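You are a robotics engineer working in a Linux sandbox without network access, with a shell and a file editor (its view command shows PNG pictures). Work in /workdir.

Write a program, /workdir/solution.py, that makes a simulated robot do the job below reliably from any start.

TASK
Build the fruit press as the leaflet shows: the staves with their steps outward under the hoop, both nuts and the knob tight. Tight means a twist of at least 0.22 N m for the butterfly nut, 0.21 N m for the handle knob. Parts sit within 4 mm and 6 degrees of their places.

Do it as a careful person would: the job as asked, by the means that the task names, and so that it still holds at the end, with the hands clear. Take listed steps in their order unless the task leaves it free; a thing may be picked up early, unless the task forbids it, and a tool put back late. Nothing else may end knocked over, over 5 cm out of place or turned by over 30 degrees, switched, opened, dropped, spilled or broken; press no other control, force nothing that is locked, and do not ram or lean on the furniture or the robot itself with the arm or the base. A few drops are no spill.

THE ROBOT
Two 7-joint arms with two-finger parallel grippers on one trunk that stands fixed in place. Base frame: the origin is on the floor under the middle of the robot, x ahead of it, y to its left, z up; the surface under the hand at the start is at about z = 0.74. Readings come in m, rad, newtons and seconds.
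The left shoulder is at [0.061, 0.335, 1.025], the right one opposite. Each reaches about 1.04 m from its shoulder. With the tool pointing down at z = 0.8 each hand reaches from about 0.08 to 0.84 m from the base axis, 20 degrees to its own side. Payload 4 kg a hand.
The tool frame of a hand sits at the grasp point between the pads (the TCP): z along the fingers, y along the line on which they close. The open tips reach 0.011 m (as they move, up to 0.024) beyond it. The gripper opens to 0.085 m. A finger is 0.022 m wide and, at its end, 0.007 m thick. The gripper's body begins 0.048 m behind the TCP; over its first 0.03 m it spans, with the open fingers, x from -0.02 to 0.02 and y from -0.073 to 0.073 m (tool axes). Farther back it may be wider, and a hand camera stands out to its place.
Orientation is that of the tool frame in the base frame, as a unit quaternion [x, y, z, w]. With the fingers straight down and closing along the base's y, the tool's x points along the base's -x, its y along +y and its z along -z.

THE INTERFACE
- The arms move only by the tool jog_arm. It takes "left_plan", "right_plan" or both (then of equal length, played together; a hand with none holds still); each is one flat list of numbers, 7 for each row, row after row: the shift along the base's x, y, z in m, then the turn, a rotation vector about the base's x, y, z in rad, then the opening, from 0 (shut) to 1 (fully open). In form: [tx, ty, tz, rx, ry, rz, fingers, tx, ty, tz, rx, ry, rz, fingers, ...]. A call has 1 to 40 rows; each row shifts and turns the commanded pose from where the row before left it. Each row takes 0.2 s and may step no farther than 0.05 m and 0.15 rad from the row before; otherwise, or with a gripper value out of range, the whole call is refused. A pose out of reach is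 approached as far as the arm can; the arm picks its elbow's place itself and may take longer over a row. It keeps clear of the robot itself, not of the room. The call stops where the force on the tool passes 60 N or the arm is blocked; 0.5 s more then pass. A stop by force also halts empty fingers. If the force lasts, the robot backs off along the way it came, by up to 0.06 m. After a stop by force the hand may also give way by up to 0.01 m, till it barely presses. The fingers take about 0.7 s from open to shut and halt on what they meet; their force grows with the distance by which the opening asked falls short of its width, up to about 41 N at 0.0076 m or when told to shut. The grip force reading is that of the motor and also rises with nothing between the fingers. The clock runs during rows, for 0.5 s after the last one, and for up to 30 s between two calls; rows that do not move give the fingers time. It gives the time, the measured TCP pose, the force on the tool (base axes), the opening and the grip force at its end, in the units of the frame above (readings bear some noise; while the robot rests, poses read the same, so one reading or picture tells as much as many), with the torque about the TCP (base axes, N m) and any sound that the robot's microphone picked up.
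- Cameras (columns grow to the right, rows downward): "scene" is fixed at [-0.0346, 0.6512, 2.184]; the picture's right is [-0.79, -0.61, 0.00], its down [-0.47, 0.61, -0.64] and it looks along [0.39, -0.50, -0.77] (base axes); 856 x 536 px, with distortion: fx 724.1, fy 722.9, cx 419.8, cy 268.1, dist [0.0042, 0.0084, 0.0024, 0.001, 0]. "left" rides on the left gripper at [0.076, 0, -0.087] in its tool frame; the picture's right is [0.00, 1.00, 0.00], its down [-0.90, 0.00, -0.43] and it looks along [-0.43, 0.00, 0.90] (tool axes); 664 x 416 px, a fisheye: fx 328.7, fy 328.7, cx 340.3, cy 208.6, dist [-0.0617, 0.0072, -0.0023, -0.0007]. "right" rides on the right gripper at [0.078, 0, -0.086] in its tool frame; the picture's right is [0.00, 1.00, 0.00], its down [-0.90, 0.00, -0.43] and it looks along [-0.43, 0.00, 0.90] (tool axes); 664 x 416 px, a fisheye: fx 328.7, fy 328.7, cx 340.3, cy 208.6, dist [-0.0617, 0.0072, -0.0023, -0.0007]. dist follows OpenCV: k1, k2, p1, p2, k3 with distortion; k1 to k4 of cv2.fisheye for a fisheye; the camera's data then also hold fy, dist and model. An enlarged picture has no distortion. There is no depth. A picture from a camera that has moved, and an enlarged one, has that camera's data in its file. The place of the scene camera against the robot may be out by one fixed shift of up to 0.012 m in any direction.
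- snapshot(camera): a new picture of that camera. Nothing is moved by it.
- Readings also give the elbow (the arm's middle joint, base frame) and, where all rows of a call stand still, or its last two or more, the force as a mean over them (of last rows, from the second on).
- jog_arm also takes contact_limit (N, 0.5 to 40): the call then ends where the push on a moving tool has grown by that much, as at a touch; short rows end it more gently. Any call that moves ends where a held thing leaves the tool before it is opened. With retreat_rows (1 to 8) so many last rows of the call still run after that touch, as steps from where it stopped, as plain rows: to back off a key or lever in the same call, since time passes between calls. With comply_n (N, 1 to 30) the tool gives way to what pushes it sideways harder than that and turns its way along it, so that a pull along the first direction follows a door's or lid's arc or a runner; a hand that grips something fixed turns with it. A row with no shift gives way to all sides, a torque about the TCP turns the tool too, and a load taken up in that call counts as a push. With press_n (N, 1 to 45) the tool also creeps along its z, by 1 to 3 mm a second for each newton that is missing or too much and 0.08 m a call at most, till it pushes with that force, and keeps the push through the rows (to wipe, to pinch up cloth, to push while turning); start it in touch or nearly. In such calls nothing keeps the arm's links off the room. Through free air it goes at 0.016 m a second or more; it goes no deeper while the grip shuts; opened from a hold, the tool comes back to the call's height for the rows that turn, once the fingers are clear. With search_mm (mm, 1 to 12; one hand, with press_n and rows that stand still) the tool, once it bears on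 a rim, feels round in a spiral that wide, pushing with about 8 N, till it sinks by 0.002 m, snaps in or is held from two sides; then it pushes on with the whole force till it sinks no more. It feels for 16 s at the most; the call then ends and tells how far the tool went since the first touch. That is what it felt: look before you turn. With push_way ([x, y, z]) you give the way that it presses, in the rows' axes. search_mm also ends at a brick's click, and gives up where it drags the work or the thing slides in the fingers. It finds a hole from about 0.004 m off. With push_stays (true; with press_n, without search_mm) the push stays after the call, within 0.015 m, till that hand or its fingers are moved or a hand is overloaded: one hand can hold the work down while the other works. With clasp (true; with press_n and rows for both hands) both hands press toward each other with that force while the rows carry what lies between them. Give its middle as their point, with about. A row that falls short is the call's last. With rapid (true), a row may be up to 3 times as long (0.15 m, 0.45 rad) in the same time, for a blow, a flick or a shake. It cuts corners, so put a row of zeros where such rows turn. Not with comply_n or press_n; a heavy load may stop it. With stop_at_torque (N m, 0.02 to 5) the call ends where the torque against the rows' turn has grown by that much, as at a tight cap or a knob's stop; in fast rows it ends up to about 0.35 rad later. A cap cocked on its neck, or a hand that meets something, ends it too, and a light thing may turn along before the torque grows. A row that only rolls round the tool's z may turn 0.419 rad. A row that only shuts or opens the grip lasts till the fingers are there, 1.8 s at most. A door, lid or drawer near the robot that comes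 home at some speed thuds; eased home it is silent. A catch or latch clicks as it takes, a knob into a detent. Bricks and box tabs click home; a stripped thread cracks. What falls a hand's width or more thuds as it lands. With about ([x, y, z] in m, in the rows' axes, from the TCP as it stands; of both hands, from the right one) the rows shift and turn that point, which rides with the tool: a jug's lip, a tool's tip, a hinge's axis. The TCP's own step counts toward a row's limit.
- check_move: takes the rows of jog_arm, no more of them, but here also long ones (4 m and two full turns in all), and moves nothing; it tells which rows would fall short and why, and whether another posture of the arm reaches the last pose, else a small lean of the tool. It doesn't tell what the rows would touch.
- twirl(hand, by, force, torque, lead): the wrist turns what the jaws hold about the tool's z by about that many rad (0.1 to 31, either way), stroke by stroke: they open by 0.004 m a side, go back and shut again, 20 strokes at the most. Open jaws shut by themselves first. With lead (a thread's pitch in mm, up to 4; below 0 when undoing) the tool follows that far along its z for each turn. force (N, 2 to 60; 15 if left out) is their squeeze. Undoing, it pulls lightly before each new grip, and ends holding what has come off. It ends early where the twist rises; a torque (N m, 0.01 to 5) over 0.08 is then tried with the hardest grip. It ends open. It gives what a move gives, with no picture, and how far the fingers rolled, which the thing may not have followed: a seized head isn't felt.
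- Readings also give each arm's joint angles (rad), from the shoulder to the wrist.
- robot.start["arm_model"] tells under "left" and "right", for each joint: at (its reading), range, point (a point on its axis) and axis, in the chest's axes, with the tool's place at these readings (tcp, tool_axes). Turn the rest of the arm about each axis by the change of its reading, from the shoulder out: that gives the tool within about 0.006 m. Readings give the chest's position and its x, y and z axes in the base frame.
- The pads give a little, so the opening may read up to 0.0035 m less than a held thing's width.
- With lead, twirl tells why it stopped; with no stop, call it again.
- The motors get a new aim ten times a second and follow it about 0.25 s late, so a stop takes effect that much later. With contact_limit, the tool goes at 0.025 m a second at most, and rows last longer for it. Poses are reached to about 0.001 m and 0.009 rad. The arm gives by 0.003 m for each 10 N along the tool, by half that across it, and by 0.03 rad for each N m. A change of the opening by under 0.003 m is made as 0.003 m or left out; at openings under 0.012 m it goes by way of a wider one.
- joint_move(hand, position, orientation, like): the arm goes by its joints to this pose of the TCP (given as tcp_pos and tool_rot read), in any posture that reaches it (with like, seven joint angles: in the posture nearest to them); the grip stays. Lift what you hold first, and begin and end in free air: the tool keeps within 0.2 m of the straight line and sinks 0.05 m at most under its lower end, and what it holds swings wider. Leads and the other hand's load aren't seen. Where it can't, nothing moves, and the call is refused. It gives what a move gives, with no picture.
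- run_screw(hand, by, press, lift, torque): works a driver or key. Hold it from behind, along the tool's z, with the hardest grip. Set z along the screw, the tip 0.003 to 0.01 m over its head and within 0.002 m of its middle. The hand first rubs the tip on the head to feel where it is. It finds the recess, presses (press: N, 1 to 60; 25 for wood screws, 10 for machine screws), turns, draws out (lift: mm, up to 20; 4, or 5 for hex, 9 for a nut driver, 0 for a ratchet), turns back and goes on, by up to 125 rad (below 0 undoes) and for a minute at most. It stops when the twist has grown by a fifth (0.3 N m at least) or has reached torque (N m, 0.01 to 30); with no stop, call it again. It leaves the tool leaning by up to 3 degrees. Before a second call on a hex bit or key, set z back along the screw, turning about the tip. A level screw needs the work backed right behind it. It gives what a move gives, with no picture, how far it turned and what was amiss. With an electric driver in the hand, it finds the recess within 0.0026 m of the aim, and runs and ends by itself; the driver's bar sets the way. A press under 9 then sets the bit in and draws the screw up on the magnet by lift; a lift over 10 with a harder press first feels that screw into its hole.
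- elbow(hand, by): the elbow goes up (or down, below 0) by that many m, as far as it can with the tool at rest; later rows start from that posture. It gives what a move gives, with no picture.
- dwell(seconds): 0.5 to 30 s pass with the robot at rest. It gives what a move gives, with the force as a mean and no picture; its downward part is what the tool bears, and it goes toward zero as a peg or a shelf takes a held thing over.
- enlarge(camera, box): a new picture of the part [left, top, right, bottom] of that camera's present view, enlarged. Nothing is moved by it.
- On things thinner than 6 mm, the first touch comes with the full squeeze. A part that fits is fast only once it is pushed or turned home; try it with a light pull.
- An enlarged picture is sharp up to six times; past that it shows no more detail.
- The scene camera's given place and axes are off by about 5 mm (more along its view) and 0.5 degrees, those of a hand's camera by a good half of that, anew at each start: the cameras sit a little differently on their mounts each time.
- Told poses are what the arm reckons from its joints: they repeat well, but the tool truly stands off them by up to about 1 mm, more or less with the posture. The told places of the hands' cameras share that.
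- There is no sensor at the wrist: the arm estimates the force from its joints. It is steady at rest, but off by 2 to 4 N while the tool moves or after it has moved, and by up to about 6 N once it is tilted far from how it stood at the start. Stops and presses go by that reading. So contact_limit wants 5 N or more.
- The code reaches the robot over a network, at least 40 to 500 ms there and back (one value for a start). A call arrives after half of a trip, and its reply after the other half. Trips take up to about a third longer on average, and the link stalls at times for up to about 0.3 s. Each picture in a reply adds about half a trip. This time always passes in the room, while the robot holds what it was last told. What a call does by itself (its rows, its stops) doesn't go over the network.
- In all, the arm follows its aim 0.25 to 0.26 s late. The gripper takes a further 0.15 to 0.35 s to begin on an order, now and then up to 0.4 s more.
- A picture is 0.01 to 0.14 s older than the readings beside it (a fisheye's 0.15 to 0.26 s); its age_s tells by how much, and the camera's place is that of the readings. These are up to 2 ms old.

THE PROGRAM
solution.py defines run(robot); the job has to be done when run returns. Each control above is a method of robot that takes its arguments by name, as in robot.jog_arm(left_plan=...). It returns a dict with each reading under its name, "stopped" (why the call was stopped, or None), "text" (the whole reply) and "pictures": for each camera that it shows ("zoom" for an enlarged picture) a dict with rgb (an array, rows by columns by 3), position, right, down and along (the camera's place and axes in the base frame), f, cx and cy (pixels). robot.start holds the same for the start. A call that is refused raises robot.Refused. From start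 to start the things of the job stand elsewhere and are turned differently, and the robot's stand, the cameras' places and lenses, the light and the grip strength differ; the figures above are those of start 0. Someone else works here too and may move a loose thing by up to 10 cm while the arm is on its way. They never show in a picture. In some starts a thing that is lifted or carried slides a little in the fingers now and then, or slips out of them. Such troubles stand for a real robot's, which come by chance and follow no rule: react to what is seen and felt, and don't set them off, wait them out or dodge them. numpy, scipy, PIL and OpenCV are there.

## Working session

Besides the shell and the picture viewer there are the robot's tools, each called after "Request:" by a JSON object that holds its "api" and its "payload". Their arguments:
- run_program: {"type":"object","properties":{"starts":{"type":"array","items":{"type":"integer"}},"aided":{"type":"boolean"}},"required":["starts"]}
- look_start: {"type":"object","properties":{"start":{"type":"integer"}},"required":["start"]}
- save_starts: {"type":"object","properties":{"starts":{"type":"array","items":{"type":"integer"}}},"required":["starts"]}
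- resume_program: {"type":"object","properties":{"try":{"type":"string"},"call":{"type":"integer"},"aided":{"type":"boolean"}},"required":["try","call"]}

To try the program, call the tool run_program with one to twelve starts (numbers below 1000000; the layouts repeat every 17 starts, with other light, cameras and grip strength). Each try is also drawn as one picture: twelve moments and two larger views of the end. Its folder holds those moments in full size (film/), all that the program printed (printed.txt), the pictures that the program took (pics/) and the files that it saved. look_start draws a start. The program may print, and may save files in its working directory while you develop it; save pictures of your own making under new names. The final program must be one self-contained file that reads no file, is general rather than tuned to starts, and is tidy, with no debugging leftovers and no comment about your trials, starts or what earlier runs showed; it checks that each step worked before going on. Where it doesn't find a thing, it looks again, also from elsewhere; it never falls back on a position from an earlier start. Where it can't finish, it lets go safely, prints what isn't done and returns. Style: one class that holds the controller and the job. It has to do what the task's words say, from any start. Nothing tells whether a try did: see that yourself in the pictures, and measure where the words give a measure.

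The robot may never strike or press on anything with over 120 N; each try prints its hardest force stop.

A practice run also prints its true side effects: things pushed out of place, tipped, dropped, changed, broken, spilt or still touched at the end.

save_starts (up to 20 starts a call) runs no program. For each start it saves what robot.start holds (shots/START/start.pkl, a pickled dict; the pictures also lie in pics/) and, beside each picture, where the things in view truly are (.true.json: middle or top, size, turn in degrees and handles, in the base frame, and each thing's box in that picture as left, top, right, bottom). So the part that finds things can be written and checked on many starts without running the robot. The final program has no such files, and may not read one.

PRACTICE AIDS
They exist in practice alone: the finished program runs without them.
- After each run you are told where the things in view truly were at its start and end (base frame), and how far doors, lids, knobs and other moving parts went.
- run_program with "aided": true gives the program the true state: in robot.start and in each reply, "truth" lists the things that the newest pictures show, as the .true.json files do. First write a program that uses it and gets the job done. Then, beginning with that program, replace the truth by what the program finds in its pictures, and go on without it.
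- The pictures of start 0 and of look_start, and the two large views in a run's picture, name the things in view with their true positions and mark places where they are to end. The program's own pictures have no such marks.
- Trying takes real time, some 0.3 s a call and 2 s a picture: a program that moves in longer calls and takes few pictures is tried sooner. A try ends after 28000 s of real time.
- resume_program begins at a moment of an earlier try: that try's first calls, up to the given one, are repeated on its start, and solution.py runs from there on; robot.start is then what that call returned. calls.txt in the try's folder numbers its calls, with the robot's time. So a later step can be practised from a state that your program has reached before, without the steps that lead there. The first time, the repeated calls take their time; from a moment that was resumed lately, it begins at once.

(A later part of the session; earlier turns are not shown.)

Request:
{"api": "run_program", "payload": {"starts": [51,52,53,54,55,56,57,58,59,60,61,62]}}

```text
start 51: the program ran to its end; ended at 1361 s after 496 calls; force stops 0; side effects: none; picture: runs/036_start51/film.png
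truly, at the start (base frame, m): press basin middle [0.688, -0.178, 0.829], turned 15.0 degrees; stave middle [0.64, 0.198, 0.796], turned 92.0 degrees; stave middle [0.641, 0.162, 0.796], turned 92.0 degrees; stave middle [0.643, 0.126, 0.796], turned 92.0 degrees; stave middle [0.644, 0.09, 0.796], turned 92.0 degrees; stave middle [0.645, 0.054, 0.796], turned 92.0 degrees; stave middle [0.759, 0.131, 0.796], turned 68.0 degrees; stave middle [0.746, 0.097, 0.796], turned 68.0 degrees; stave middle [0.732, 0.064, 0.796], turned 68.0 degrees; stave middle [0.719, 0.031, 0.796], turned 68.0 degrees; stave middle [0.705, -0.003, 0.796], turned 68.0 degrees; hoop middle [0.491, 0.076, 0.748], turned 110.0 degrees; press beam middle [0.738, -0.487, 0.796], turned 110.0 degrees; press handle middle [0.547, -0.416, 0.746], turned 138.0 degrees; butterfly nut middle [0.503, -0.245, 0.75], turned -18.0 degrees; butterfly nut middle [0.604, -0.573, 0.75], turned -132.0 degrees
truly, at the end (base frame, m): press basin middle [0.517, -0.097, 0.829], turned 19.0 degrees; stave middle [0.457, -0.084, 0.8], turned 92.0 degrees; stave middle [0.468, -0.116, 0.8], turned 127.0 degrees; stave middle [0.496, -0.136, 0.8], turned 164.0 degrees; stave middle [0.53, -0.135, 0.8], turned -161.0 degrees; stave middle [0.558, -0.114, 0.8], turned -125.0 degrees; stave middle [0.567, -0.081, 0.8], turned -88.0 degrees; stave middle [0.527, -0.029, 0.8], turned -17.0 degrees; stave middle [0.555, -0.049, 0.8], turned -53.0 degrees; stave middle [0.494, -0.03, 0.8], turned 19.0 degrees; stave middle [0.466, -0.051, 0.8], turned 56.0 degrees; hoop middle [0.513, -0.082, 0.837], turned 20.0 degrees; press beam middle [0.512, -0.082, 0.896], turned 20.0 degrees; press handle middle [0.512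, -0.081, 0.935], turned -160.0 degrees; butterfly nut middle [0.419, -0.115, 0.912], turned -96.0 degrees; butterfly nut middle [0.604, -0.05, 0.912], turned -85.0 degrees
The press is built.

start 52: the program ran to its end; ended at 24 s after 16 calls; force stops 0; side effects: none; picture: runs/036_start52/film.png
truly, at the start (base frame, m): press basin middle [0.677, -0.136, 0.829], turned -8.0 degrees; stave middle [0.614, 0.176, 0.796], turned 94.0 degrees; stave middle [0.617, 0.14, 0.796], turned 94.0 degrees; stave middle [0.619, 0.105, 0.796], turned 94.0 degrees; stave middle [0.621, 0.069, 0.796], turned 94.0 degrees; stave middle [0.624, 0.033, 0.796], turned 94.0 degrees; stave middle [0.713, 0.171, 0.796], turned 113.0 degrees; stave middle [0.727, 0.138, 0.796], turned 113.0 degrees; stave middle [0.741, 0.104, 0.796], turned 113.0 degrees; stave middle [0.755, 0.071, 0.796], turned 113.0 degrees; stave middle [0.769, 0.038, 0.796], turned 113.0 degrees; hoop middle [0.484, 0.174, 0.748], turned -150.0 degrees; press beam middle [0.718, -0.392, 0.796], turned 89.0 degrees; press handle middle [0.502, -0.171, 0.746], turned 82.0 degrees; butterfly nut middle [0.425, -0.342, 0.75], turned 77.0 degrees; butterfly nut middle [0.534, -0.443, 0.75], turned -80.0 degrees
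truly, at the end (base frame, m): press basin middle [0.677, -0.136, 0.829], turned -8.0 degrees; stave middle [0.614, 0.176, 0.796], turned 94.0 degrees; stave middle [0.617, 0.14, 0.796], turned 94.0 degrees; stave middle [0.619, 0.105, 0.796], turned 94.0 degrees; stave middle [0.621, 0.069, 0.796], turned 94.0 degrees; stave middle [0.624, 0.033, 0.796], turned 94.0 degrees; stave middle [0.713, 0.171, 0.796], turned 113.0 degrees; stave middle [0.727, 0.138, 0.796], turned 113.0 degrees; stave middle [0.741, 0.104, 0.796], turned 113.0 degrees; stave middle [0.755, 0.071, 0.796], turned 113.0 degrees; stave middle [0.769, 0.038, 0.796], turned 113.0 degrees; hoop middle [0.484, 0.174, 0.748], turned -150.0 degrees; press beam middle [0.718, -0.392, 0.796], turned 89.0 degrees; press handle middle [0.502, -0.171, 0.746], turned 82.0 degrees; butterfly nut middle [0.425, -0.342, 0.75], turned 77.0 degrees; butterfly nut middle [0.534, -0.443, 0.75], turned -80.0 degrees
Setback: the right hand fell short.
Setback: the right hand fell short.
Setback: the right hand fell short.
Setback: the right hand fell short.
Setback: the right hand fell short.
Setback: the right hand fell short.
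Setback: the right hand fell short.
Setback: the right hand fell short.
Setback: the right hand fell short.
Setback: the right hand fell short.
Setback: the right hand fell short.
Setback: the right hand fell short.
Setback: the right hand fell short.
Setback: the right hand fell short.
Setback: the right hand fell short.
Setback: the right hand fell short.
Not done: the five staves away from the spout, the five staves on the spout's side, the hoop, the beam, the butterfly nuts, the handle, the knob.

start 53: the program ran to its end; ended at 977 s after 440 calls; force stops 0; side effects: none; picture: runs/036_start53/film.png
truly, at the start (base frame, m): press basin middle [0.61, -0.085, 0.829], turned 161.0 degrees; stave middle [0.642, 0.247, 0.796], turned 83.0 degrees; stave middle [0.638, 0.211, 0.796], turned 83.0 degrees; stave middle [0.634, 0.175, 0.796], turned 83.0 degrees; stave middle [0.629, 0.14, 0.796], turned 83.0 degrees; stave middle [0.625, 0.104, 0.796], turned 83.0 degrees; stave middle [0.726, 0.242, 0.796], turned 93.0 degrees; stave middle [0.728, 0.206, 0.796], turned 93.0 degrees; stave middle [0.73, 0.17, 0.796], turned 93.0 degrees; stave middle [0.732, 0.134, 0.796], turned 93.0 degrees; stave middle [0.734, 0.098, 0.796], turned 93.0 degrees; hoop middle [0.496, 0.15, 0.748], turned -93.0 degrees; press beam middle [0.717, -0.399, 0.796], turned -101.0 degrees; press handle middle [0.55, -0.433, 0.746], turned 140.0 degrees; butterfly nut middle [0.435, -0.468, 0.75], turned -147.0 degrees; butterfly nut middle [0.43, -0.113, 0.75], turned 34.0 degrees
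truly, at the end (base frame, m): press basin middle [0.559, -0.032, 0.829], turned 165.0 degrees; stave middle [0.535, 0.005, 0.8], turned 21.0 degrees; stave middle [0.602, -0.077, 0.8], turned -123.0 degrees; stave middle [0.61, -0.043, 0.8], turned -87.0 degrees; stave middle [0.569, 0.007, 0.8], turned -15.0 degrees; stave middle [0.598, -0.012, 0.8], turned -51.0 degrees; stave middle [0.659, 0.109, 0.746], turned -9.0 degrees; stave middle [0.576, -0.098, 0.8], turned -159.0 degrees; stave middle [0.5, -0.05, 0.8], turned 93.0 degrees; stave middle [0.541, -0.1, 0.8], turned 165.0 degrees; stave middle [0.512, -0.082, 0.8], turned 129.0 degrees; hoop middle [0.496, 0.15, 0.748], turned -93.0 degrees; press beam middle [0.717, -0.399, 0.796], turned -101.0 degrees; press handle middle [0.55, -0.433, 0.746], turned 140.0 degrees; butterfly nut middle [0.435, -0.468, 0.75], turned -147.0 degrees; butterfly nut middle [0.43, -0.113, 0.75], turned 34.0 degrees
Setback: the stave 9 left the fingers.
Setback: the stave 10 left the fingers.
Setback: the right hand was stopped: stopped in row 2 (right hand): the force on the tool changed by as much as was asked; the commanded pose now lies on the row's line, as far along as the tool got.
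Setback: the right hand was stopped: stopped in row 2 (right hand): the force on the tool changed by as much as was asked; the commanded pose now lies on the row's line, as far along as the tool got.
Setback: the left hand was stopped: stopped in row 2 (left hand): the force on the tool changed by as much as was asked; the commanded pose now lies on the row's line, as far along as the tool got.
Setback: the left hand was stopped: stopped in row 2 (left hand): the force on the tool changed by as much as was asked; the commanded pose now lies on the row's line, as far along as the tool got.
Setback: the left hand was stopped: stopped in row 3 (left hand): the force on the tool changed by as much as was asked; the commanded pose now lies on the row's line, as far along as the tool got.
Setback: the left hand was stopped: stopped in row 2 (left hand): the force on the tool changed by as much as was asked; the commanded pose now lies on the row's line, as far along as the tool got.
Setback: no way was found to move the basin.
Setback: the left hand was stopped: stopped in row 2 (left hand): the force on the tool changed by as much as was asked; the commanded pose now lies on the row's line, as far along as the tool got.
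Not done: the five staves on the spout's side, the hoop, the beam, the butterfly nuts, the handle, the knob.

start 54: the program ran to its end; ended at 1325 s after 480 calls; force stops 0; side effects: none; picture: runs/036_start54/film.png
truly, at the start (base frame, m): press basin middle [0.633, -0.13, 0.829], turned 101.0 degrees; stave middle [0.581, 0.186, 0.796], turned 88.0 degrees; stave middle [0.58, 0.15, 0.796], turned 88.0 degrees; stave middle [0.579, 0.114, 0.796], turned 88.0 degrees; stave middle [0.577, 0.078, 0.796], turned 88.0 degrees; stave middle [0.576, 0.042, 0.796], turned 88.0 degrees; stave middle [0.648, 0.209, 0.796], turned 122.0 degrees; stave middle [0.667, 0.179, 0.796], turned 122.0 degrees; stave middle [0.686, 0.149, 0.796], turned 122.0 degrees; stave middle [0.705, 0.118, 0.796], turned 122.0 degrees; stave middle [0.725, 0.088, 0.796], turned 122.0 degrees; hoop middle [0.444, 0.144, 0.748], turned -90.0 degrees; press beam middle [0.603, -0.445, 0.796], turned 102.0 degrees; press handle middle [0.438, -0.482, 0.746], turned 22.0 degrees; butterfly nut middle [0.434, -0.402, 0.75], turned -76.0 degrees; butterfly nut middle [0.373, -0.085, 0.75], turned -63.0 degrees
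truly, at the end (base frame, m): press basin middle [0.511, -0.099, 0.829], turned 102.0 degrees; stave middle [0.49, -0.158, 0.8], turned 174.0 degrees; stave middle [0.445, -0.08, 0.8], turned 66.0 degrees; stave middle [0.468, -0.054, 0.8], turned 30.0 degrees; stave middle [0.524, -0.15, 0.8], turned -150.0 degrees; stave middle [0.533, -0.061, 0.8], turned -42.0 degrees; stave middle [0.442, -0.114, 0.8], turned 102.0 degrees; stave middle [0.459, -0.144, 0.8], turned 138.0 degrees; hoop middle [0.496, -0.103, 0.837], turned -78.0 degrees; press beam middle [0.496, -0.102, 0.896], turned -78.0 degrees; press handle middle [0.496, -0.102, 0.935], turned 102.0 degrees; butterfly nut middle [0.516, -0.198, 0.912], turned -107.0 degrees; butterfly nut middle [0.476, -0.007, 0.912], turned 103.0 degrees; handle knob middle [0.496, -0.102, 0.951], turned -155.0 degrees
The press is built.

start 55: the program ran to its end; ended at 1350 s after 453 calls; force stops 0; side effects: none; picture: runs/036_start55/film.png
truly, at the start (base frame, m): press basin middle [0.611, 0.045, 0.829], turned -1.0 degrees; stave middle [0.561, 0.411, 0.796], turned 90.0 degrees; stave middle [0.562, 0.375, 0.796], turned 90.0 degrees; stave middle [0.562, 0.339, 0.796], turned 90.0 degrees; stave middle [0.562, 0.303, 0.796], turned 90.0 degrees; stave middle [0.562, 0.267, 0.796], turned 90.0 degrees; stave middle [0.655, 0.353, 0.796], turned 128.0 degrees; stave middle [0.678, 0.325, 0.796], turned 128.0 degrees; stave middle [0.7, 0.297, 0.796], turned 128.0 degrees; stave middle [0.722, 0.269, 0.796], turned 128.0 degrees; stave middle [0.745, 0.24, 0.796], turned 128.0 degrees; hoop middle [0.443, 0.286, 0.748], turned -20.0 degrees; press beam middle [0.621, -0.237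, 0.796], turned -80.0 degrees; press handle middle [0.827, -0.183, 0.746], turned 125.0 degrees; butterfly nut middle [0.478, -0.401, 0.75], turned 39.0 degrees; butterfly nut middle [0.477, -0.099, 0.75], turned -151.0 degrees
truly, at the end (base frame, m): press basin middle [0.501, 0.042, 0.829], turned -9.0 degrees; stave middle [0.464, 0.018, 0.8], turned 135.0 degrees; stave middle [0.495, 0.002, 0.8], turned 171.0 degrees; stave middle [0.449, 0.049, 0.8], turned 99.0 degrees; stave middle [0.529, 0.008, 0.8], turned -153.0 degrees; stave middle [0.553, 0.032, 0.8], turned -117.0 degrees; stave middle [0.512, 0.112, 0.8], turned -9.0 degrees; stave middle [0.478, 0.106, 0.8], turned 27.0 degrees; stave middle [0.558, 0.066, 0.8], turned -81.0 degrees; stave middle [0.543, 0.096, 0.8], turned -45.0 degrees; stave middle [0.454, 0.083, 0.8], turned 63.0 degrees; hoop middle [0.504, 0.058, 0.837], turned -9.0 degrees; press beam middle [0.504, 0.058, 0.896], turned -9.0 degrees; press handle middle [0.504, 0.057, 0.935], turned 171.0 degrees; butterfly nut middle [0.407, 0.072, 0.912], turned 114.0 degrees; butterfly nut middle [0.6, 0.042, 0.912], turned -142.0 degrees
The press is built.

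start 56: the program ran to its end; ended at 192 s after 134 calls; force stops 0; side effects: none; picture: runs/036_start56/film.png
truly, at the start (base frame, m): press basin middle [0.514, 0.08, 0.829], turned 177.0 degrees; stave middle [0.576, 0.418, 0.796], turned 93.0 degrees; stave middle [0.577, 0.382, 0.796], turned 93.0 degrees; stave middle [0.579, 0.346, 0.796], turned 93.0 degrees; stave middle [0.581, 0.31, 0.796], turned 93.0 degrees; stave middle [0.582, 0.274, 0.796], turned 93.0 degrees; stave middle [0.693, 0.357, 0.796], turned 83.0 degrees; stave middle [0.689, 0.321, 0.796], turned 83.0 degrees; stave middle [0.685, 0.285, 0.796], turned 83.0 degrees; stave middle [0.68, 0.25, 0.796], turned 83.0 degrees; stave middle [0.676, 0.214, 0.796], turned 83.0 degrees; hoop middle [0.424, 0.345, 0.748], turned -43.0 degrees; press beam middle [0.695, -0.204, 0.796], turned -80.0 degrees; press handle middle [0.515, -0.225, 0.746], turned 93.0 degrees; butterfly nut middle [0.41, -0.323, 0.75], turned 52.0 degrees; butterfly nut middle [0.458, -0.134, 0.75], turned 122.0 degrees
truly, at the end (base frame, m): press basin middle [0.514, 0.08, 0.829], turned 177.0 degrees; stave middle [0.576, 0.418, 0.796], turned 93.0 degrees; stave middle [0.577, 0.382, 0.796], turned 93.0 degrees; stave middle [0.579, 0.346, 0.796], turned 93.0 degrees; stave middle [0.581, 0.31, 0.796], turned 93.0 degrees; stave middle [0.582, 0.274, 0.796], turned 93.0 degrees; stave middle [0.606, 0.101, 0.791], turned -101.0 degrees; stave middle [0.689, 0.321, 0.796], turned 83.0 degrees; stave middle [0.685, 0.285, 0.796], turned 83.0 degrees; stave middle [0.68, 0.25, 0.796], turned 83.0 degrees; stave middle [0.676, 0.214, 0.796], turned 83.0 degrees; hoop middle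 [0.424, 0.345, 0.748], turned -43.0 degrees; press beam middle [0.695, -0.204, 0.796], turned -80.0 degrees; press handle middle [0.515, -0.225, 0.746], turned 93.0 degrees; butterfly nut middle [0.41, -0.323, 0.75], turned 52.0 degrees; butterfly nut middle [0.458, -0.134, 0.75], turned 122.0 degrees
Setback: the left hand fell short.
Setback: the left hand fell short.
Setback: the left hand fell short.
Setback: the left hand fell short.
Setback: the left hand fell short.
Setback: the left hand fell short.
Setback: the left hand fell short.
Setback: the left hand fell short.
Setback: the left hand fell short.
Setback: the left hand fell short.
Not done: the five staves away from the spout, the five staves on the spout's side, the hoop, the beam, the butterfly nuts, the handle, the knob.

start 57: the program ran to its end; ended at 1379 s after 472 calls; force stops 0; side effects: none; picture: runs/036_start57/film.png
truly, at the start (base frame, m): press basin middle [0.652, -0.012, 0.829], turned 166.0 degrees; stave middle [0.638, 0.301, 0.796], turned 86.0 degrees; stave middle [0.636, 0.265, 0.796], turned 86.0 degrees; stave middle [0.633, 0.229, 0.796], turned 86.0 degrees; stave middle [0.63, 0.193, 0.796], turned 86.0 degrees; stave middle [0.628, 0.157, 0.796], turned 86.0 degrees; stave middle [0.765, 0.306, 0.796], turned 82.0 degrees; stave middle [0.76, 0.27, 0.796], turned 82.0 degrees; stave middle [0.755, 0.234, 0.796], turned 82.0 degrees; stave middle [0.75, 0.199, 0.796], turned 82.0 degrees; stave middle [0.745, 0.163, 0.796], turned 82.0 degrees; hoop middle [0.518, 0.277, 0.748], turned -171.0 degrees; press beam middle [0.663, -0.281, 0.796], turned 81.0 degrees; press handle middle [0.465, -0.266, 0.746], turned 77.0 degrees; butterfly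 nut middle [0.522, -0.195, 0.75], turned -82.0 degrees; butterfly nut middle [0.542, -0.436, 0.75], turned 115.0 degrees
truly, at the end (base frame, m): press basin middle [0.573, -0.013, 0.829], turned 161.0 degrees; stave middle [0.524, 0.006, 0.8], turned 53.0 degrees; stave middle [0.623, -0.029, 0.8], turned -91.0 degrees; stave middle [0.553, 0.025, 0.8], turned 17.0 degrees; stave middle [0.614, 0.003, 0.8], turned -55.0 degrees; stave middle [0.587, 0.024, 0.8], turned -19.0 degrees; stave middle [0.55, -0.08, 0.8], turned 160.0 degrees; stave middle [0.513, -0.027, 0.8], turned 89.0 degrees; stave middle [0.612, -0.061, 0.8], turned -127.0 degrees; stave middle [0.584, -0.081, 0.8], turned -163.0 degrees; stave middle [0.523, -0.059, 0.8], turned 125.0 degrees; hoop middle [0.569, -0.027, 0.837], turned 160.0 degrees; press beam middle [0.569, -0.027, 0.896], turned -19.0 degrees; press handle middle [0.569, -0.027, 0.935], turned -19.0 degrees; butterfly nut middle [0.661, -0.06, 0.912], turned -128.0 degrees; butterfly nut middle [0.476, 0.005, 0.912], turned 92.0 degrees
The press is built.

start 58: the program ran to its end; ended at 1303 s after 458 calls; force stops 0; side effects: none; picture: runs/036_start58/film.png
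truly, at the start (base frame, m): press basin middle [0.577, -0.015, 0.829], turned -93.0 degrees; stave middle [0.62, 0.311, 0.796], turned 95.0 degrees; stave middle [0.622, 0.275, 0.796], turned 95.0 degrees; stave middle [0.625, 0.24, 0.796], turned 95.0 degrees; stave middle [0.628, 0.204, 0.796], turned 95.0 degrees; stave middle [0.631, 0.168, 0.796], turned 95.0 degrees; stave middle [0.72, 0.292, 0.796], turned 81.0 degrees; stave middle [0.714, 0.257, 0.796], turned 81.0 degrees; stave middle [0.708, 0.221, 0.796], turned 81.0 degrees; stave middle [0.703, 0.186, 0.796], turned 81.0 degrees; stave middle [0.697, 0.15, 0.796], turned 81.0 degrees; hoop middle [0.507, 0.219, 0.748], turned 171.0 degrees; press beam middle [0.751, -0.341, 0.796], turned -77.0 degrees; press handle middle [0.573, -0.223, 0.746], turned -110.0 degrees; butterfly nut middle [0.437, -0.164, 0.75], turned -68.0 degrees; butterfly nut middle [0.564, -0.324, 0.75], turned 166.0 degrees
truly, at the end (base frame, m): press basin middle [0.544, -0.021, 0.829], turned -93.0 degrees; stave middle [0.516, 0.014, 0.8], turned 51.0 degrees; stave middle [0.573, -0.075, 0.8], turned -165.0 degrees; stave middle [0.606, 0.008, 0.8], turned -57.0 degrees; stave middle [0.579, 0.03, 0.8], turned -22.0 degrees; stave middle [0.513, -0.052, 0.8], turned 123.0 degrees; stave middle [0.602, -0.057, 0.8], turned -129.0 degrees; stave middle [0.539, -0.073, 0.8], turned 159.0 degrees; stave middle [0.504, -0.018, 0.8], turned 87.0 degrees; stave middle [0.545, 0.032, 0.8], turned 15.0 degrees; hoop middle [0.559, -0.021, 0.837], turned 87.0 degrees; press beam middle [0.559, -0.022, 0.896], turned -93.0 degrees; press handle middle [0.559, -0.022, 0.935], turned 87.0 degrees; butterfly nut middle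 [0.565, 0.076, 0.912], turned 29.0 degrees; butterfly nut middle [0.554, -0.12, 0.912], turned 88.0 degrees; handle knob middle [0.559, -0.022, 0.951], turned -139.0 degrees
The press is built.

start 59: the program ran to its end; ended at 1342 s after 475 calls; force stops 0; side effects: none; picture: runs/036_start59/film.png
truly, at the start (base frame, m): press basin middle [0.534, -0.129, 0.829], turned -180.0 degrees; stave middle [0.555, 0.18, 0.796], turned 87.0 degrees; stave middle [0.553, 0.144, 0.796], turned 87.0 degrees; stave middle [0.551, 0.108, 0.796], turned 87.0 degrees; stave middle [0.549, 0.072, 0.796], turned 87.0 degrees; stave middle [0.547, 0.036, 0.796], turned 87.0 degrees; stave middle [0.685, 0.168, 0.796], turned 72.0 degrees; stave middle [0.674, 0.134, 0.796], turned 72.0 degrees; stave middle [0.663, 0.1, 0.796], turned 72.0 degrees; stave middle [0.652, 0.065, 0.796], turned 72.0 degrees; stave middle [0.641, 0.031, 0.796], turned 72.0 degrees; hoop middle [0.433, 0.127, 0.748], turned -14.0 degrees; press beam middle [0.626, -0.428, 0.796], turned 71.0 degrees; press handle middle [0.423, -0.305, 0.746], turned -28.0 degrees; butterfly nut middle [0.385, -0.421, 0.75], turned 175.0 degrees; butterfly nut middle [0.483, -0.405, 0.75], turned 86.0 degrees
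truly, at the end (base frame, m): press basin middle [0.492, -0.093, 0.829], turned -176.0 degrees; stave middle [0.545, -0.088, 0.8], turned -68.0 degrees; stave middle [0.523, -0.061, 0.8], turned -32.0 degrees; stave middle [0.489, -0.053, 0.8], turned 4.0 degrees; stave middle [0.458, -0.066, 0.8], turned 40.0 degrees; stave middle [0.547, -0.122, 0.8], turned -104.0 degrees; stave middle [0.441, -0.129, 0.8], turned 111.0 degrees; stave middle [0.464, -0.155, 0.8], turned 148.0 degrees; stave middle [0.497, -0.163, 0.8], turned -176.0 degrees; stave middle [0.529, -0.151, 0.8], turned -140.0 degrees; stave middle [0.439, -0.095, 0.8], turned 76.0 degrees; hoop middle [0.493, -0.109, 0.837], turned 4.0 degrees; press beam middle [0.492, -0.108, 0.896], turned 4.0 degrees; press handle middle [0.493, -0.108, 0.935], turned 4.0 degrees; butterfly nut middle [0.395, -0.115, 0.912], turned -84.0 degrees; butterfly nut middle [0.591, -0.102, 0.912], turned 82.0 degrees
The press is built.

start 60: the program ran to its end; ended at 1428 s after 489 calls; force stops 0; side effects: none; picture: runs/036_start60/film.png
truly, at the start (base frame, m): press basin middle [0.489, -0.012, 0.829], turned -98.0 degrees; stave middle [0.529, 0.337, 0.796], turned 91.0 degrees; stave middle [0.529, 0.301, 0.796], turned 91.0 degrees; stave middle [0.53, 0.265, 0.796], turned 91.0 degrees; stave middle [0.531, 0.229, 0.796], turned 91.0 degrees; stave middle [0.532, 0.193, 0.796], turned 91.0 degrees; stave middle [0.701, 0.324, 0.796], turned 78.0 degrees; stave middle [0.694, 0.289, 0.796], turned 78.0 degrees; stave middle [0.686, 0.254, 0.796], turned 78.0 degrees; stave middle [0.679, 0.219, 0.796], turned 78.0 degrees; stave middle [0.671, 0.184, 0.796], turned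 78.0 degrees; hoop middle [0.413, 0.252, 0.748], turned 169.0 degrees; press beam middle [0.728, -0.322, 0.796], turned -149.0 degrees; press handle middle [0.665, -0.022, 0.746], turned -119.0 degrees; butterfly nut middle [0.481, -0.255, 0.75], turned -37.0 degrees; butterfly nut middle [0.447, -0.197, 0.75], turned -146.0 degrees
truly, at the end (base frame, m): press basin middle [0.489, -0.012, 0.829], turned -98.0 degrees; stave middle [0.464, 0.025, 0.8], turned 46.0 degrees; stave middle [0.558, -0.023, 0.8], turned -98.0 degrees; stave middle [0.553, 0.011, 0.8], turned -62.0 degrees; stave middle [0.543, -0.053, 0.8], turned -134.0 degrees; stave middle [0.529, 0.035, 0.8], turned -26.0 degrees; stave middle [0.479, -0.064, 0.8], turned 154.0 degrees; stave middle [0.455, -0.04, 0.8], turned 118.0 degrees; stave middle [0.449, -0.006, 0.8], turned 81.0 degrees; stave middle [0.513, -0.069, 0.8], turned -170.0 degrees; stave middle [0.495, 0.04, 0.8], turned 10.0 degrees; hoop middle [0.505, -0.014, 0.837], turned 82.0 degrees; press beam middle [0.504, -0.014, 0.896], turned -99.0 degrees; press handle middle [0.504, -0.014, 0.935], turned 81.0 degrees; butterfly nut middle [0.518, 0.083, 0.912], turned -83.0 degrees; butterfly nut middle [0.489, -0.111, 0.912], turned -97.0 degrees
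Setback: the nut 1 is not where it was.
The press is built.

start 61: the program ran to its end; ended at 1301 s after 453 calls; force stops 0; side effects: none; picture: runs/036_start61/film.png
truly, at the start (base frame, m): press basin middle [0.636, -0.042, 0.829], turned -42.0 degrees; stave middle [0.575, 0.373, 0.796], turned 90.0 degrees; stave middle [0.575, 0.337, 0.796], turned 90.0 degrees; stave middle [0.575, 0.301, 0.796], turned 90.0 degrees; stave middle [0.575, 0.265, 0.796], turned 90.0 degrees; stave middle [0.574, 0.229, 0.796], turned 90.0 degrees; stave middle [0.744, 0.34, 0.796], turned 65.0 degrees; stave middle [0.729, 0.307, 0.796], turned 65.0 degrees; stave middle [0.714, 0.274, 0.796], turned 65.0 degrees; stave middle [0.699, 0.242, 0.796], turned 65.0 degrees; stave middle [0.683, 0.209, 0.796], turned 65.0 degrees; hoop middle [0.454, 0.349, 0.748], turned 163.0 degrees; press beam middle [0.809, -0.333, 0.796], turned 24.0 degrees; press handle middle [0.65, -0.337, 0.746], turned 94.0 degrees; butterfly nut middle [0.417, -0.047, 0.75], turned 57.0 degrees; butterfly nut middle [0.41, -0.275, 0.75], turned -159.0 degrees
truly, at the end (base frame, m): press basin middle [0.569, -0.017, 0.829], turned -48.0 degrees; stave middle [0.533, 0.021, 0.8], turned 60.0 degrees; stave middle [0.629, -0.034, 0.8], turned -120.0 degrees; stave middle [0.636, -0.001, 0.8], turned -84.0 degrees; stave middle [0.558, 0.044, 0.8], turned 24.0 degrees; stave middle [0.622, 0.03, 0.8], turned -48.0 degrees; stave middle [0.593, 0.048, 0.8], turned -12.0 degrees; stave middle [0.54, -0.044, 0.8], turned 132.0 degrees; stave middle [0.569, -0.061, 0.8], turned 168.0 degrees; stave middle [0.526, -0.012, 0.8], turned 96.0 degrees; stave middle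 [0.604, -0.057, 0.8], turned -156.0 degrees; hoop middle [0.582, -0.006, 0.837], turned 132.0 degrees; press beam middle [0.581, -0.006, 0.896], turned 132.0 degrees; press handle middle [0.581, -0.006, 0.935], turned 132.0 degrees; butterfly nut middle [0.647, -0.079, 0.912], turned 87.0 degrees; butterfly nut middle [0.515, 0.066, 0.912], turned -79.0 degrees
The press is built.

start 62: the program ran to its end; ended at 1305 s after 456 calls; force stops 0; side effects: none; picture: runs/036_start62/film.png
truly, at the start (base frame, m): press basin middle [0.627, -0.104, 0.829], turned 94.0 degrees; stave middle [0.567, 0.21, 0.796], turned 93.0 degrees; stave middle [0.569, 0.174, 0.796], turned 93.0 degrees; stave middle [0.57, 0.138, 0.796], turned 93.0 degrees; stave middle [0.572, 0.102, 0.796], turned 93.0 degrees; stave middle [0.574, 0.066, 0.796], turned 93.0 degrees; stave middle [0.689, 0.272, 0.796], turned 73.0 degrees; stave middle [0.678, 0.238, 0.796], turned 73.0 degrees; stave middle [0.668, 0.203, 0.796], turned 73.0 degrees; stave middle [0.658, 0.169, 0.796], turned 73.0 degrees; stave middle [0.648, 0.134, 0.796], turned 73.0 degrees; hoop middle [0.432, 0.207, 0.748], turned -82.0 degrees; press beam middle [0.547, -0.454, 0.796], turned 57.0 degrees; press handle middle [0.423, -0.244, 0.746], turned 88.0 degrees; butterfly nut middle [0.38, -0.148, 0.75], turned 168.0 degrees; butterfly nut middle [0.738, -0.333, 0.75], turned -96.0 degrees
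truly, at the end (base frame, m): press basin middle [0.493, -0.069, 0.829], turned 92.0 degrees; stave middle [0.496, -0.122, 0.8], turned -160.0 degrees; stave middle [0.493, -0.017, 0.8], turned -16.0 degrees; stave middle [0.521, -0.036, 0.8], turned -52.0 degrees; stave middle [0.523, -0.101, 0.8], turned -124.0 degrees; stave middle [0.533, -0.068, 0.8], turned -88.0 degrees; stave middle [0.434, -0.104, 0.8], turned 128.0 degrees; stave middle [0.462, -0.123, 0.8], turned 164.0 degrees; stave middle [0.422, -0.072, 0.8], turned 92.0 degrees; stave middle [0.432, -0.039, 0.8], turned 56.0 degrees; stave middle [0.459, -0.018, 0.8], turned 20.0 degrees; hoop middle [0.477, -0.069, 0.837], turned -88.0 degrees; press beam middle [0.478, -0.069, 0.896], turned 91.0 degrees; press handle middle [0.478, -0.07, 0.935], turned 91.0 degrees; butterfly nut middle [0.475, 0.028, 0.912], turned 106.0 degrees; butterfly nut middle [0.481, -0.168, 0.912], turned -102.0 degrees
The press is built.
```

```bash
cd /workdir; head -8 runs/036_start52/log.txt | cut -c1-220; echo; grep -v "    v[0-9]" runs/036_start56/log.txt | sed -n 10,50p | cut -c1-200
```

```text
#1 t3 jog_a r n16  [0.452, -0.4155, 1.0586] F [-0.5, 0.9, -1.2] w 0.0853 q -0.9 1.1 -2.1 1.5 1.1 2.0 3.1 el 1.22 
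    SETBACK the right hand fell short
#2 t4 jog_a r n10  [0.4507, -0.415, 1.0586] F [0.1, 1.2, -0.8] w 0.0853 q -0.9 1.1 -2.1 1.5 1.1 2.0 3.1 el 1.22 
    SETBACK the right hand fell short
#3 t5 jog_a r n10  [0.4511, -0.4149, 1.0586] F [-0.2, 1.0, -1.4] w 0.0853 q -0.9 1.1 -2.1 1.5 1.1 2.0 3.1 el 1.22 
    SETBACK the right hand fell short
#4 t7 jog_a r n10  [0.4499, -0.4149, 1.0586] F [-0.1, 1.1, -1.3] w 0.0853 q -0.9 1.1 -2.1 1.5 1.1 2.0 3.1 el 1.22 
    SETBACK the right hand fell short

    SETBACK the left hand fell short
#19 t38 jog_a l n14  [0.4208, 0.4802, 1.0795] F [-0.2, -0.6, 0.3] w 0.0851 q 1.8 -0.8 1.3 1.6 0.8 1.8 -2.0 el 1.32 
#20 t39 joint l n0 {'position': [0.41983456892128246, 0.4747715194917122, 1.0735935277881372], 'like': [1.8503529411764705, -0.7838823529411765, 1.3490588235294116, 1.5585882352941176, 0.7574705882352
      TEXT 
#21 t40 joint l n0 {'position': [0.41824198602472995, 0.47000688436283355, 1.068238309588135], 'like': [1.867705882352941, -0.7487647058823529, 1.4171176470588236, 1.5581764705882353, 0.71894117647058
      TEXT 
#22 t41 joint l n0 {'position': [0.41664271798212554, 0.4659946965793722, 1.06352754609988], 'like': [1.8850588235294117, -0.7136470588235293, 1.4851764705882353, 1.557764705882353, 0.6804117647058824
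      TEXT 
#23 t42 joint l n0 {'position': [0.41512526315468934, 0.4627066603456893, 1.0594845010937308], 'like': [1.9024117647058825, -0.6785294117647058, 1.553235294117647, 1.5573529411764706, 0.64188235294117
      TEXT 
#24 t43 joint l n0 {'position': [0.4137677217019146, 0.4601193311549143, 1.0561296733195524], 'like': [1.919764705882353, -0.6434117647058823, 1.6212941176470588, 1.5569411764705883, 0.603352941176470
      TEXT 
#25 t44 joint l n0 {'position': [0.41263697821556244, 0.45821459190037006, 1.0534828951536066], 'like': [1.9371176470588236, -0.6082941176470588, 1.6893529411764705, 1.556529411764706, 0.5648235294117
      TEXT 
#26 t45 joint l n0 {'position': [0.411787951033684, 0.45687973091971634, 1.0515652882285464], 'like': [1.9544705882352942, -0.5731764705882352, 1.7574117647058825, 1.5561176470588236, 0.52629411764705
      TEXT 
#27 t46 joint l n0 {'position': [0.4112628887777552, 0.45640714270874183, 1.0504009913346595], 'like': [1.9718235294117648, -0.5380588235294117, 1.8254705882352942, 1.5557058823529413, 0.4877647058823
      TEXT 
#28 t47 joint l n0 {'position': [0.4110906998123793, 0.4564936864066186, 1.050018582910397], 'like': [1.9891764705882353, -0.5029411764705882, 1.893529411764706, 1.5552941176470587, 0.4492352941176471
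      TEXT 
#29 t48 joint l n0 {'position': [0.41128630680831474, 0.45723974981527316, 1.0504521299450178], 'like': [2.006529411764706, -0.46782352941176464, 1.9615882352941179, 1.5548823529411764, 0.410705882352
      TEXT 
#30 t48 joint l n0 {'position': [0.41185002605321935, 0.4586480772365381, 1.051741806841547], 'like': [2.0238823529411767, -0.4327058823529411, 2.02964705882353, 1.554470588235294, 0.37217647058823533
      TEXT 
#31 t49 joint l n0 {'position': [0.41276697920980665, 0.4607224274377577, 1.0539340414152818], 'like': [2.041235294117647, -0.3975882352941176, 2.0977058823529413, 1.5540588235294117, 0.33364705882352
      TEXT 
#32 t50 joint l n0 {'position': [0.4140065534450659, 0.4634661333283912, 1.0570811603567767], 'like': [2.058588235294118, -0.36247058823529404, 2.165764705882353, 1.5536470588235294, 0.295117647058823
      TEXT 
#33 t51 joint l n0 {'position': [0.4154219338078367, 0.4668806372876083, 1.061240522747274], 'like': [2.075941176470588, -0.3273529411764705, 2.2338235294117648, 1.553235294117647, 0.2565882352941177,
      TEXT 
#34 t52 joint l n0 {'position': [0.41724973897817874, 0.47096407547309016, 1.0664731471229334], 'like': [2.093294117647059, -0.2922352941176469, 2.3018823529411767, 1.5528235294117647, 0.2180588235294
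      TEXT 
#35 t53 joint l n0 {'position': [0.4191097976325542, 0.4757099809194274, 1.0728418546631244], 'like': [2.1106470588235293, -0.25711764705882345, 2.369941176470588, 1.5524117647058824, 0.17952941176470
      TEXT 
#36 t54 joint l n0 {'position': [0.42100510728220575, 0.48110616896098285, 1.080408967839281], 'like': [2.128, -0.222, 2.438, 1.552, 0.141, 1.419, -1.271], 'orientation': [0.7067224778040472, 0.707488
      TEXT 
#37 t55 jog_a l n2  [0.4203, 0.4794, 1.0791] F [0.2, -0.4, -0.2] w 0.0851 q 2.0 -0.2 2.3 1.6 0.2 1.4 -1.3 el 1.44 
#38 t56 jog_a r n3  [0.4202, -0.4798, 1.0793] F [-0.5, -0.4, -0.1] w 0.0851 q -0.1 0.2 0.4 1.6 -0.1 1.4 -1.1 el 1.44 
#45 t58 jog_a l n3  [0.4196, 0.4804, 1.0805] F [1.7, -0.6, 0.6] w 0.0851 q 2.0 -0.2 2.3 1.6 0.2 1.4 -1.3 el 1.44 
#46 t62 jog_a l n15  [0.4792, 0.0588, 1.0793] F [-0.8, -0.5, 0.7] w 0.0851 q 3.1 -0.8 1.7 1.2 0.8 1.8 -2.7 el 1.32 
#47 t63 jog_a l n2  [0.4791, 0.0593, 1.0794] F [-0.5, 0.1, -0.4] w 0.0851 q 3.1 -0.8 1.7 1.2 0.8 1.8 -2.7 el 1.32 
```

View /workdir/runs/036_start52/film.png

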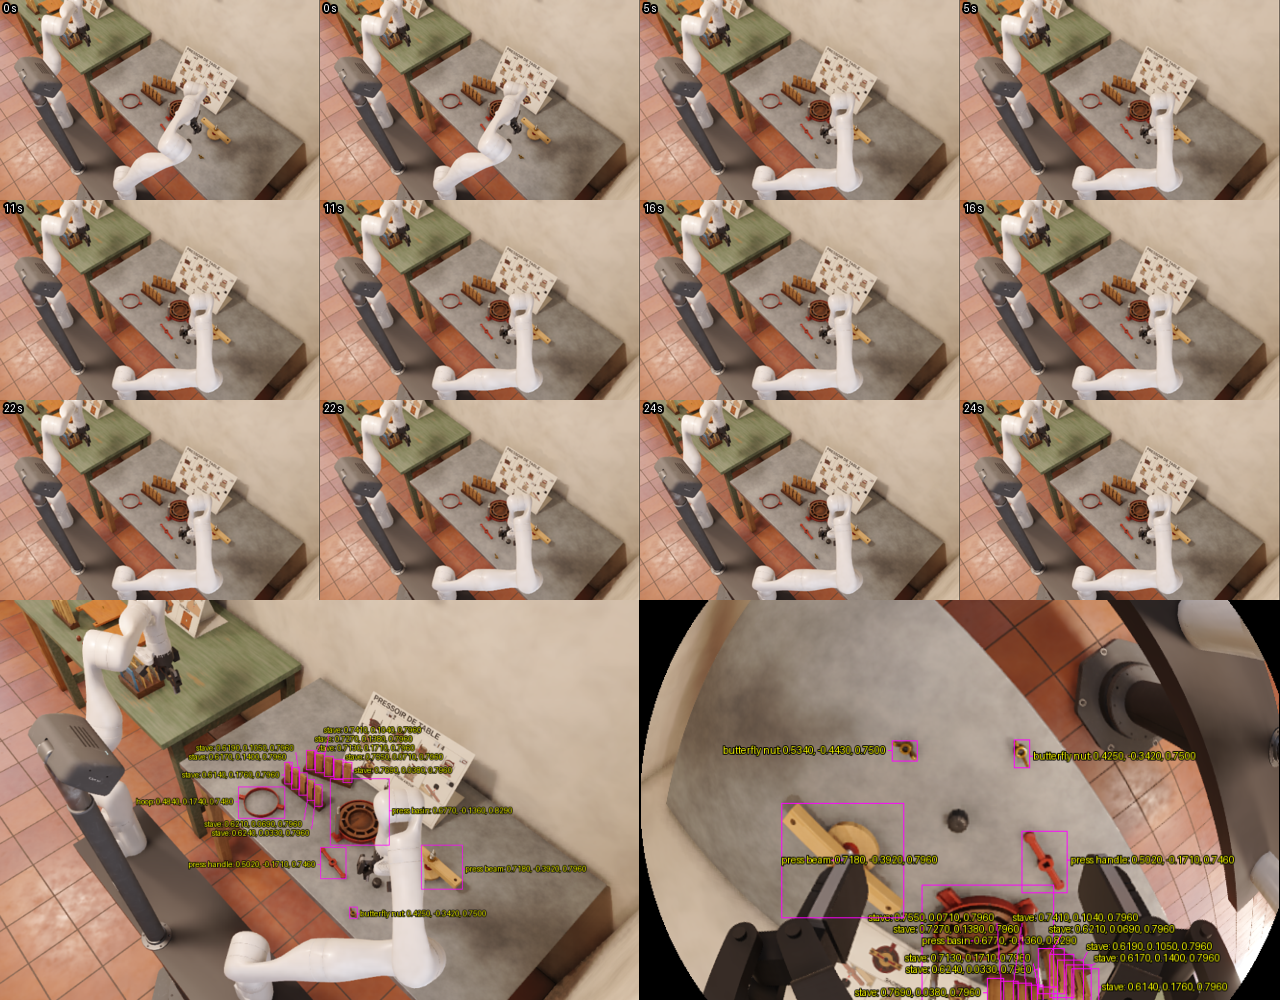

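Request:
{"api": "save_starts", "payload": {"starts": [52,56,100,101,102,103,104,105,106,107,108,109,110,111,112,113,114,115,116,117]}}

```text
shots/52: start.pkl, pics/000_scene.true.json, pics/000_right.true.json, pics/000_left.true.json
shots/56: start.pkl, pics/000_scene.true.json, pics/000_right.true.json, pics/000_left.true.json
shots/100: start.pkl, pics/000_scene.true.json, pics/000_right.true.json, pics/000_left.true.json
shots/101: start.pkl, pics/000_scene.true.json, pics/000_right.true.json, pics/000_left.true.json
shots/102: start.pkl, pics/000_scene.true.json, pics/000_right.true.json, pics/000_left.true.json
shots/103: start.pkl, pics/000_scene.true.json, pics/000_right.true.json, pics/000_left.true.json
shots/104: start.pkl, pics/000_scene.true.json, pics/000_right.true.json, pics/000_left.true.json
shots/105: start.pkl, pics/000_scene.true.json, pics/000_right.true.json, pics/000_left.true.json
shots/106: start.pkl, pics/000_scene.true.json, pics/000_right.true.json, pics/000_left.true.json
shots/107: start.pkl, pics/000_scene.true.json, pics/000_right.true.json, pics/000_left.true.json
shots/108: start.pkl, pics/000_scene.true.json, pics/000_right.true.json, pics/000_left.true.json
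shots/109: start.pkl, pics/000_scene.true.json, pics/000_right.true.json, pics/000_left.true.json
shots/110: start.pkl, pics/000_scene.true.json, pics/000_right.true.json, pics/000_left.true.json
shots/111: start.pkl, pics/000_scene.true.json, pics/000_right.true.json, pics/000_left.true.json
shots/112: start.pkl, pics/000_scene.true.json, pics/000_right.true.json, pics/000_left.true.json
shots/113: start.pkl, pics/000_scene.true.json, pics/000_right.true.json, pics/000_left.true.json
shots/114: start.pkl, pics/000_scene.true.json, pics/000_right.true.json, pics/000_left.true.json
shots/115: start.pkl, pics/000_scene.true.json, pics/000_right.true.json, pics/000_left.true.json
shots/116: start.pkl, pics/000_scene.true.json, pics/000_right.true.json, pics/000_left.true.json
shots/117: start.pkl, pics/000_scene.true.json, pics/000_right.true.json, pics/000_left.true.json
```

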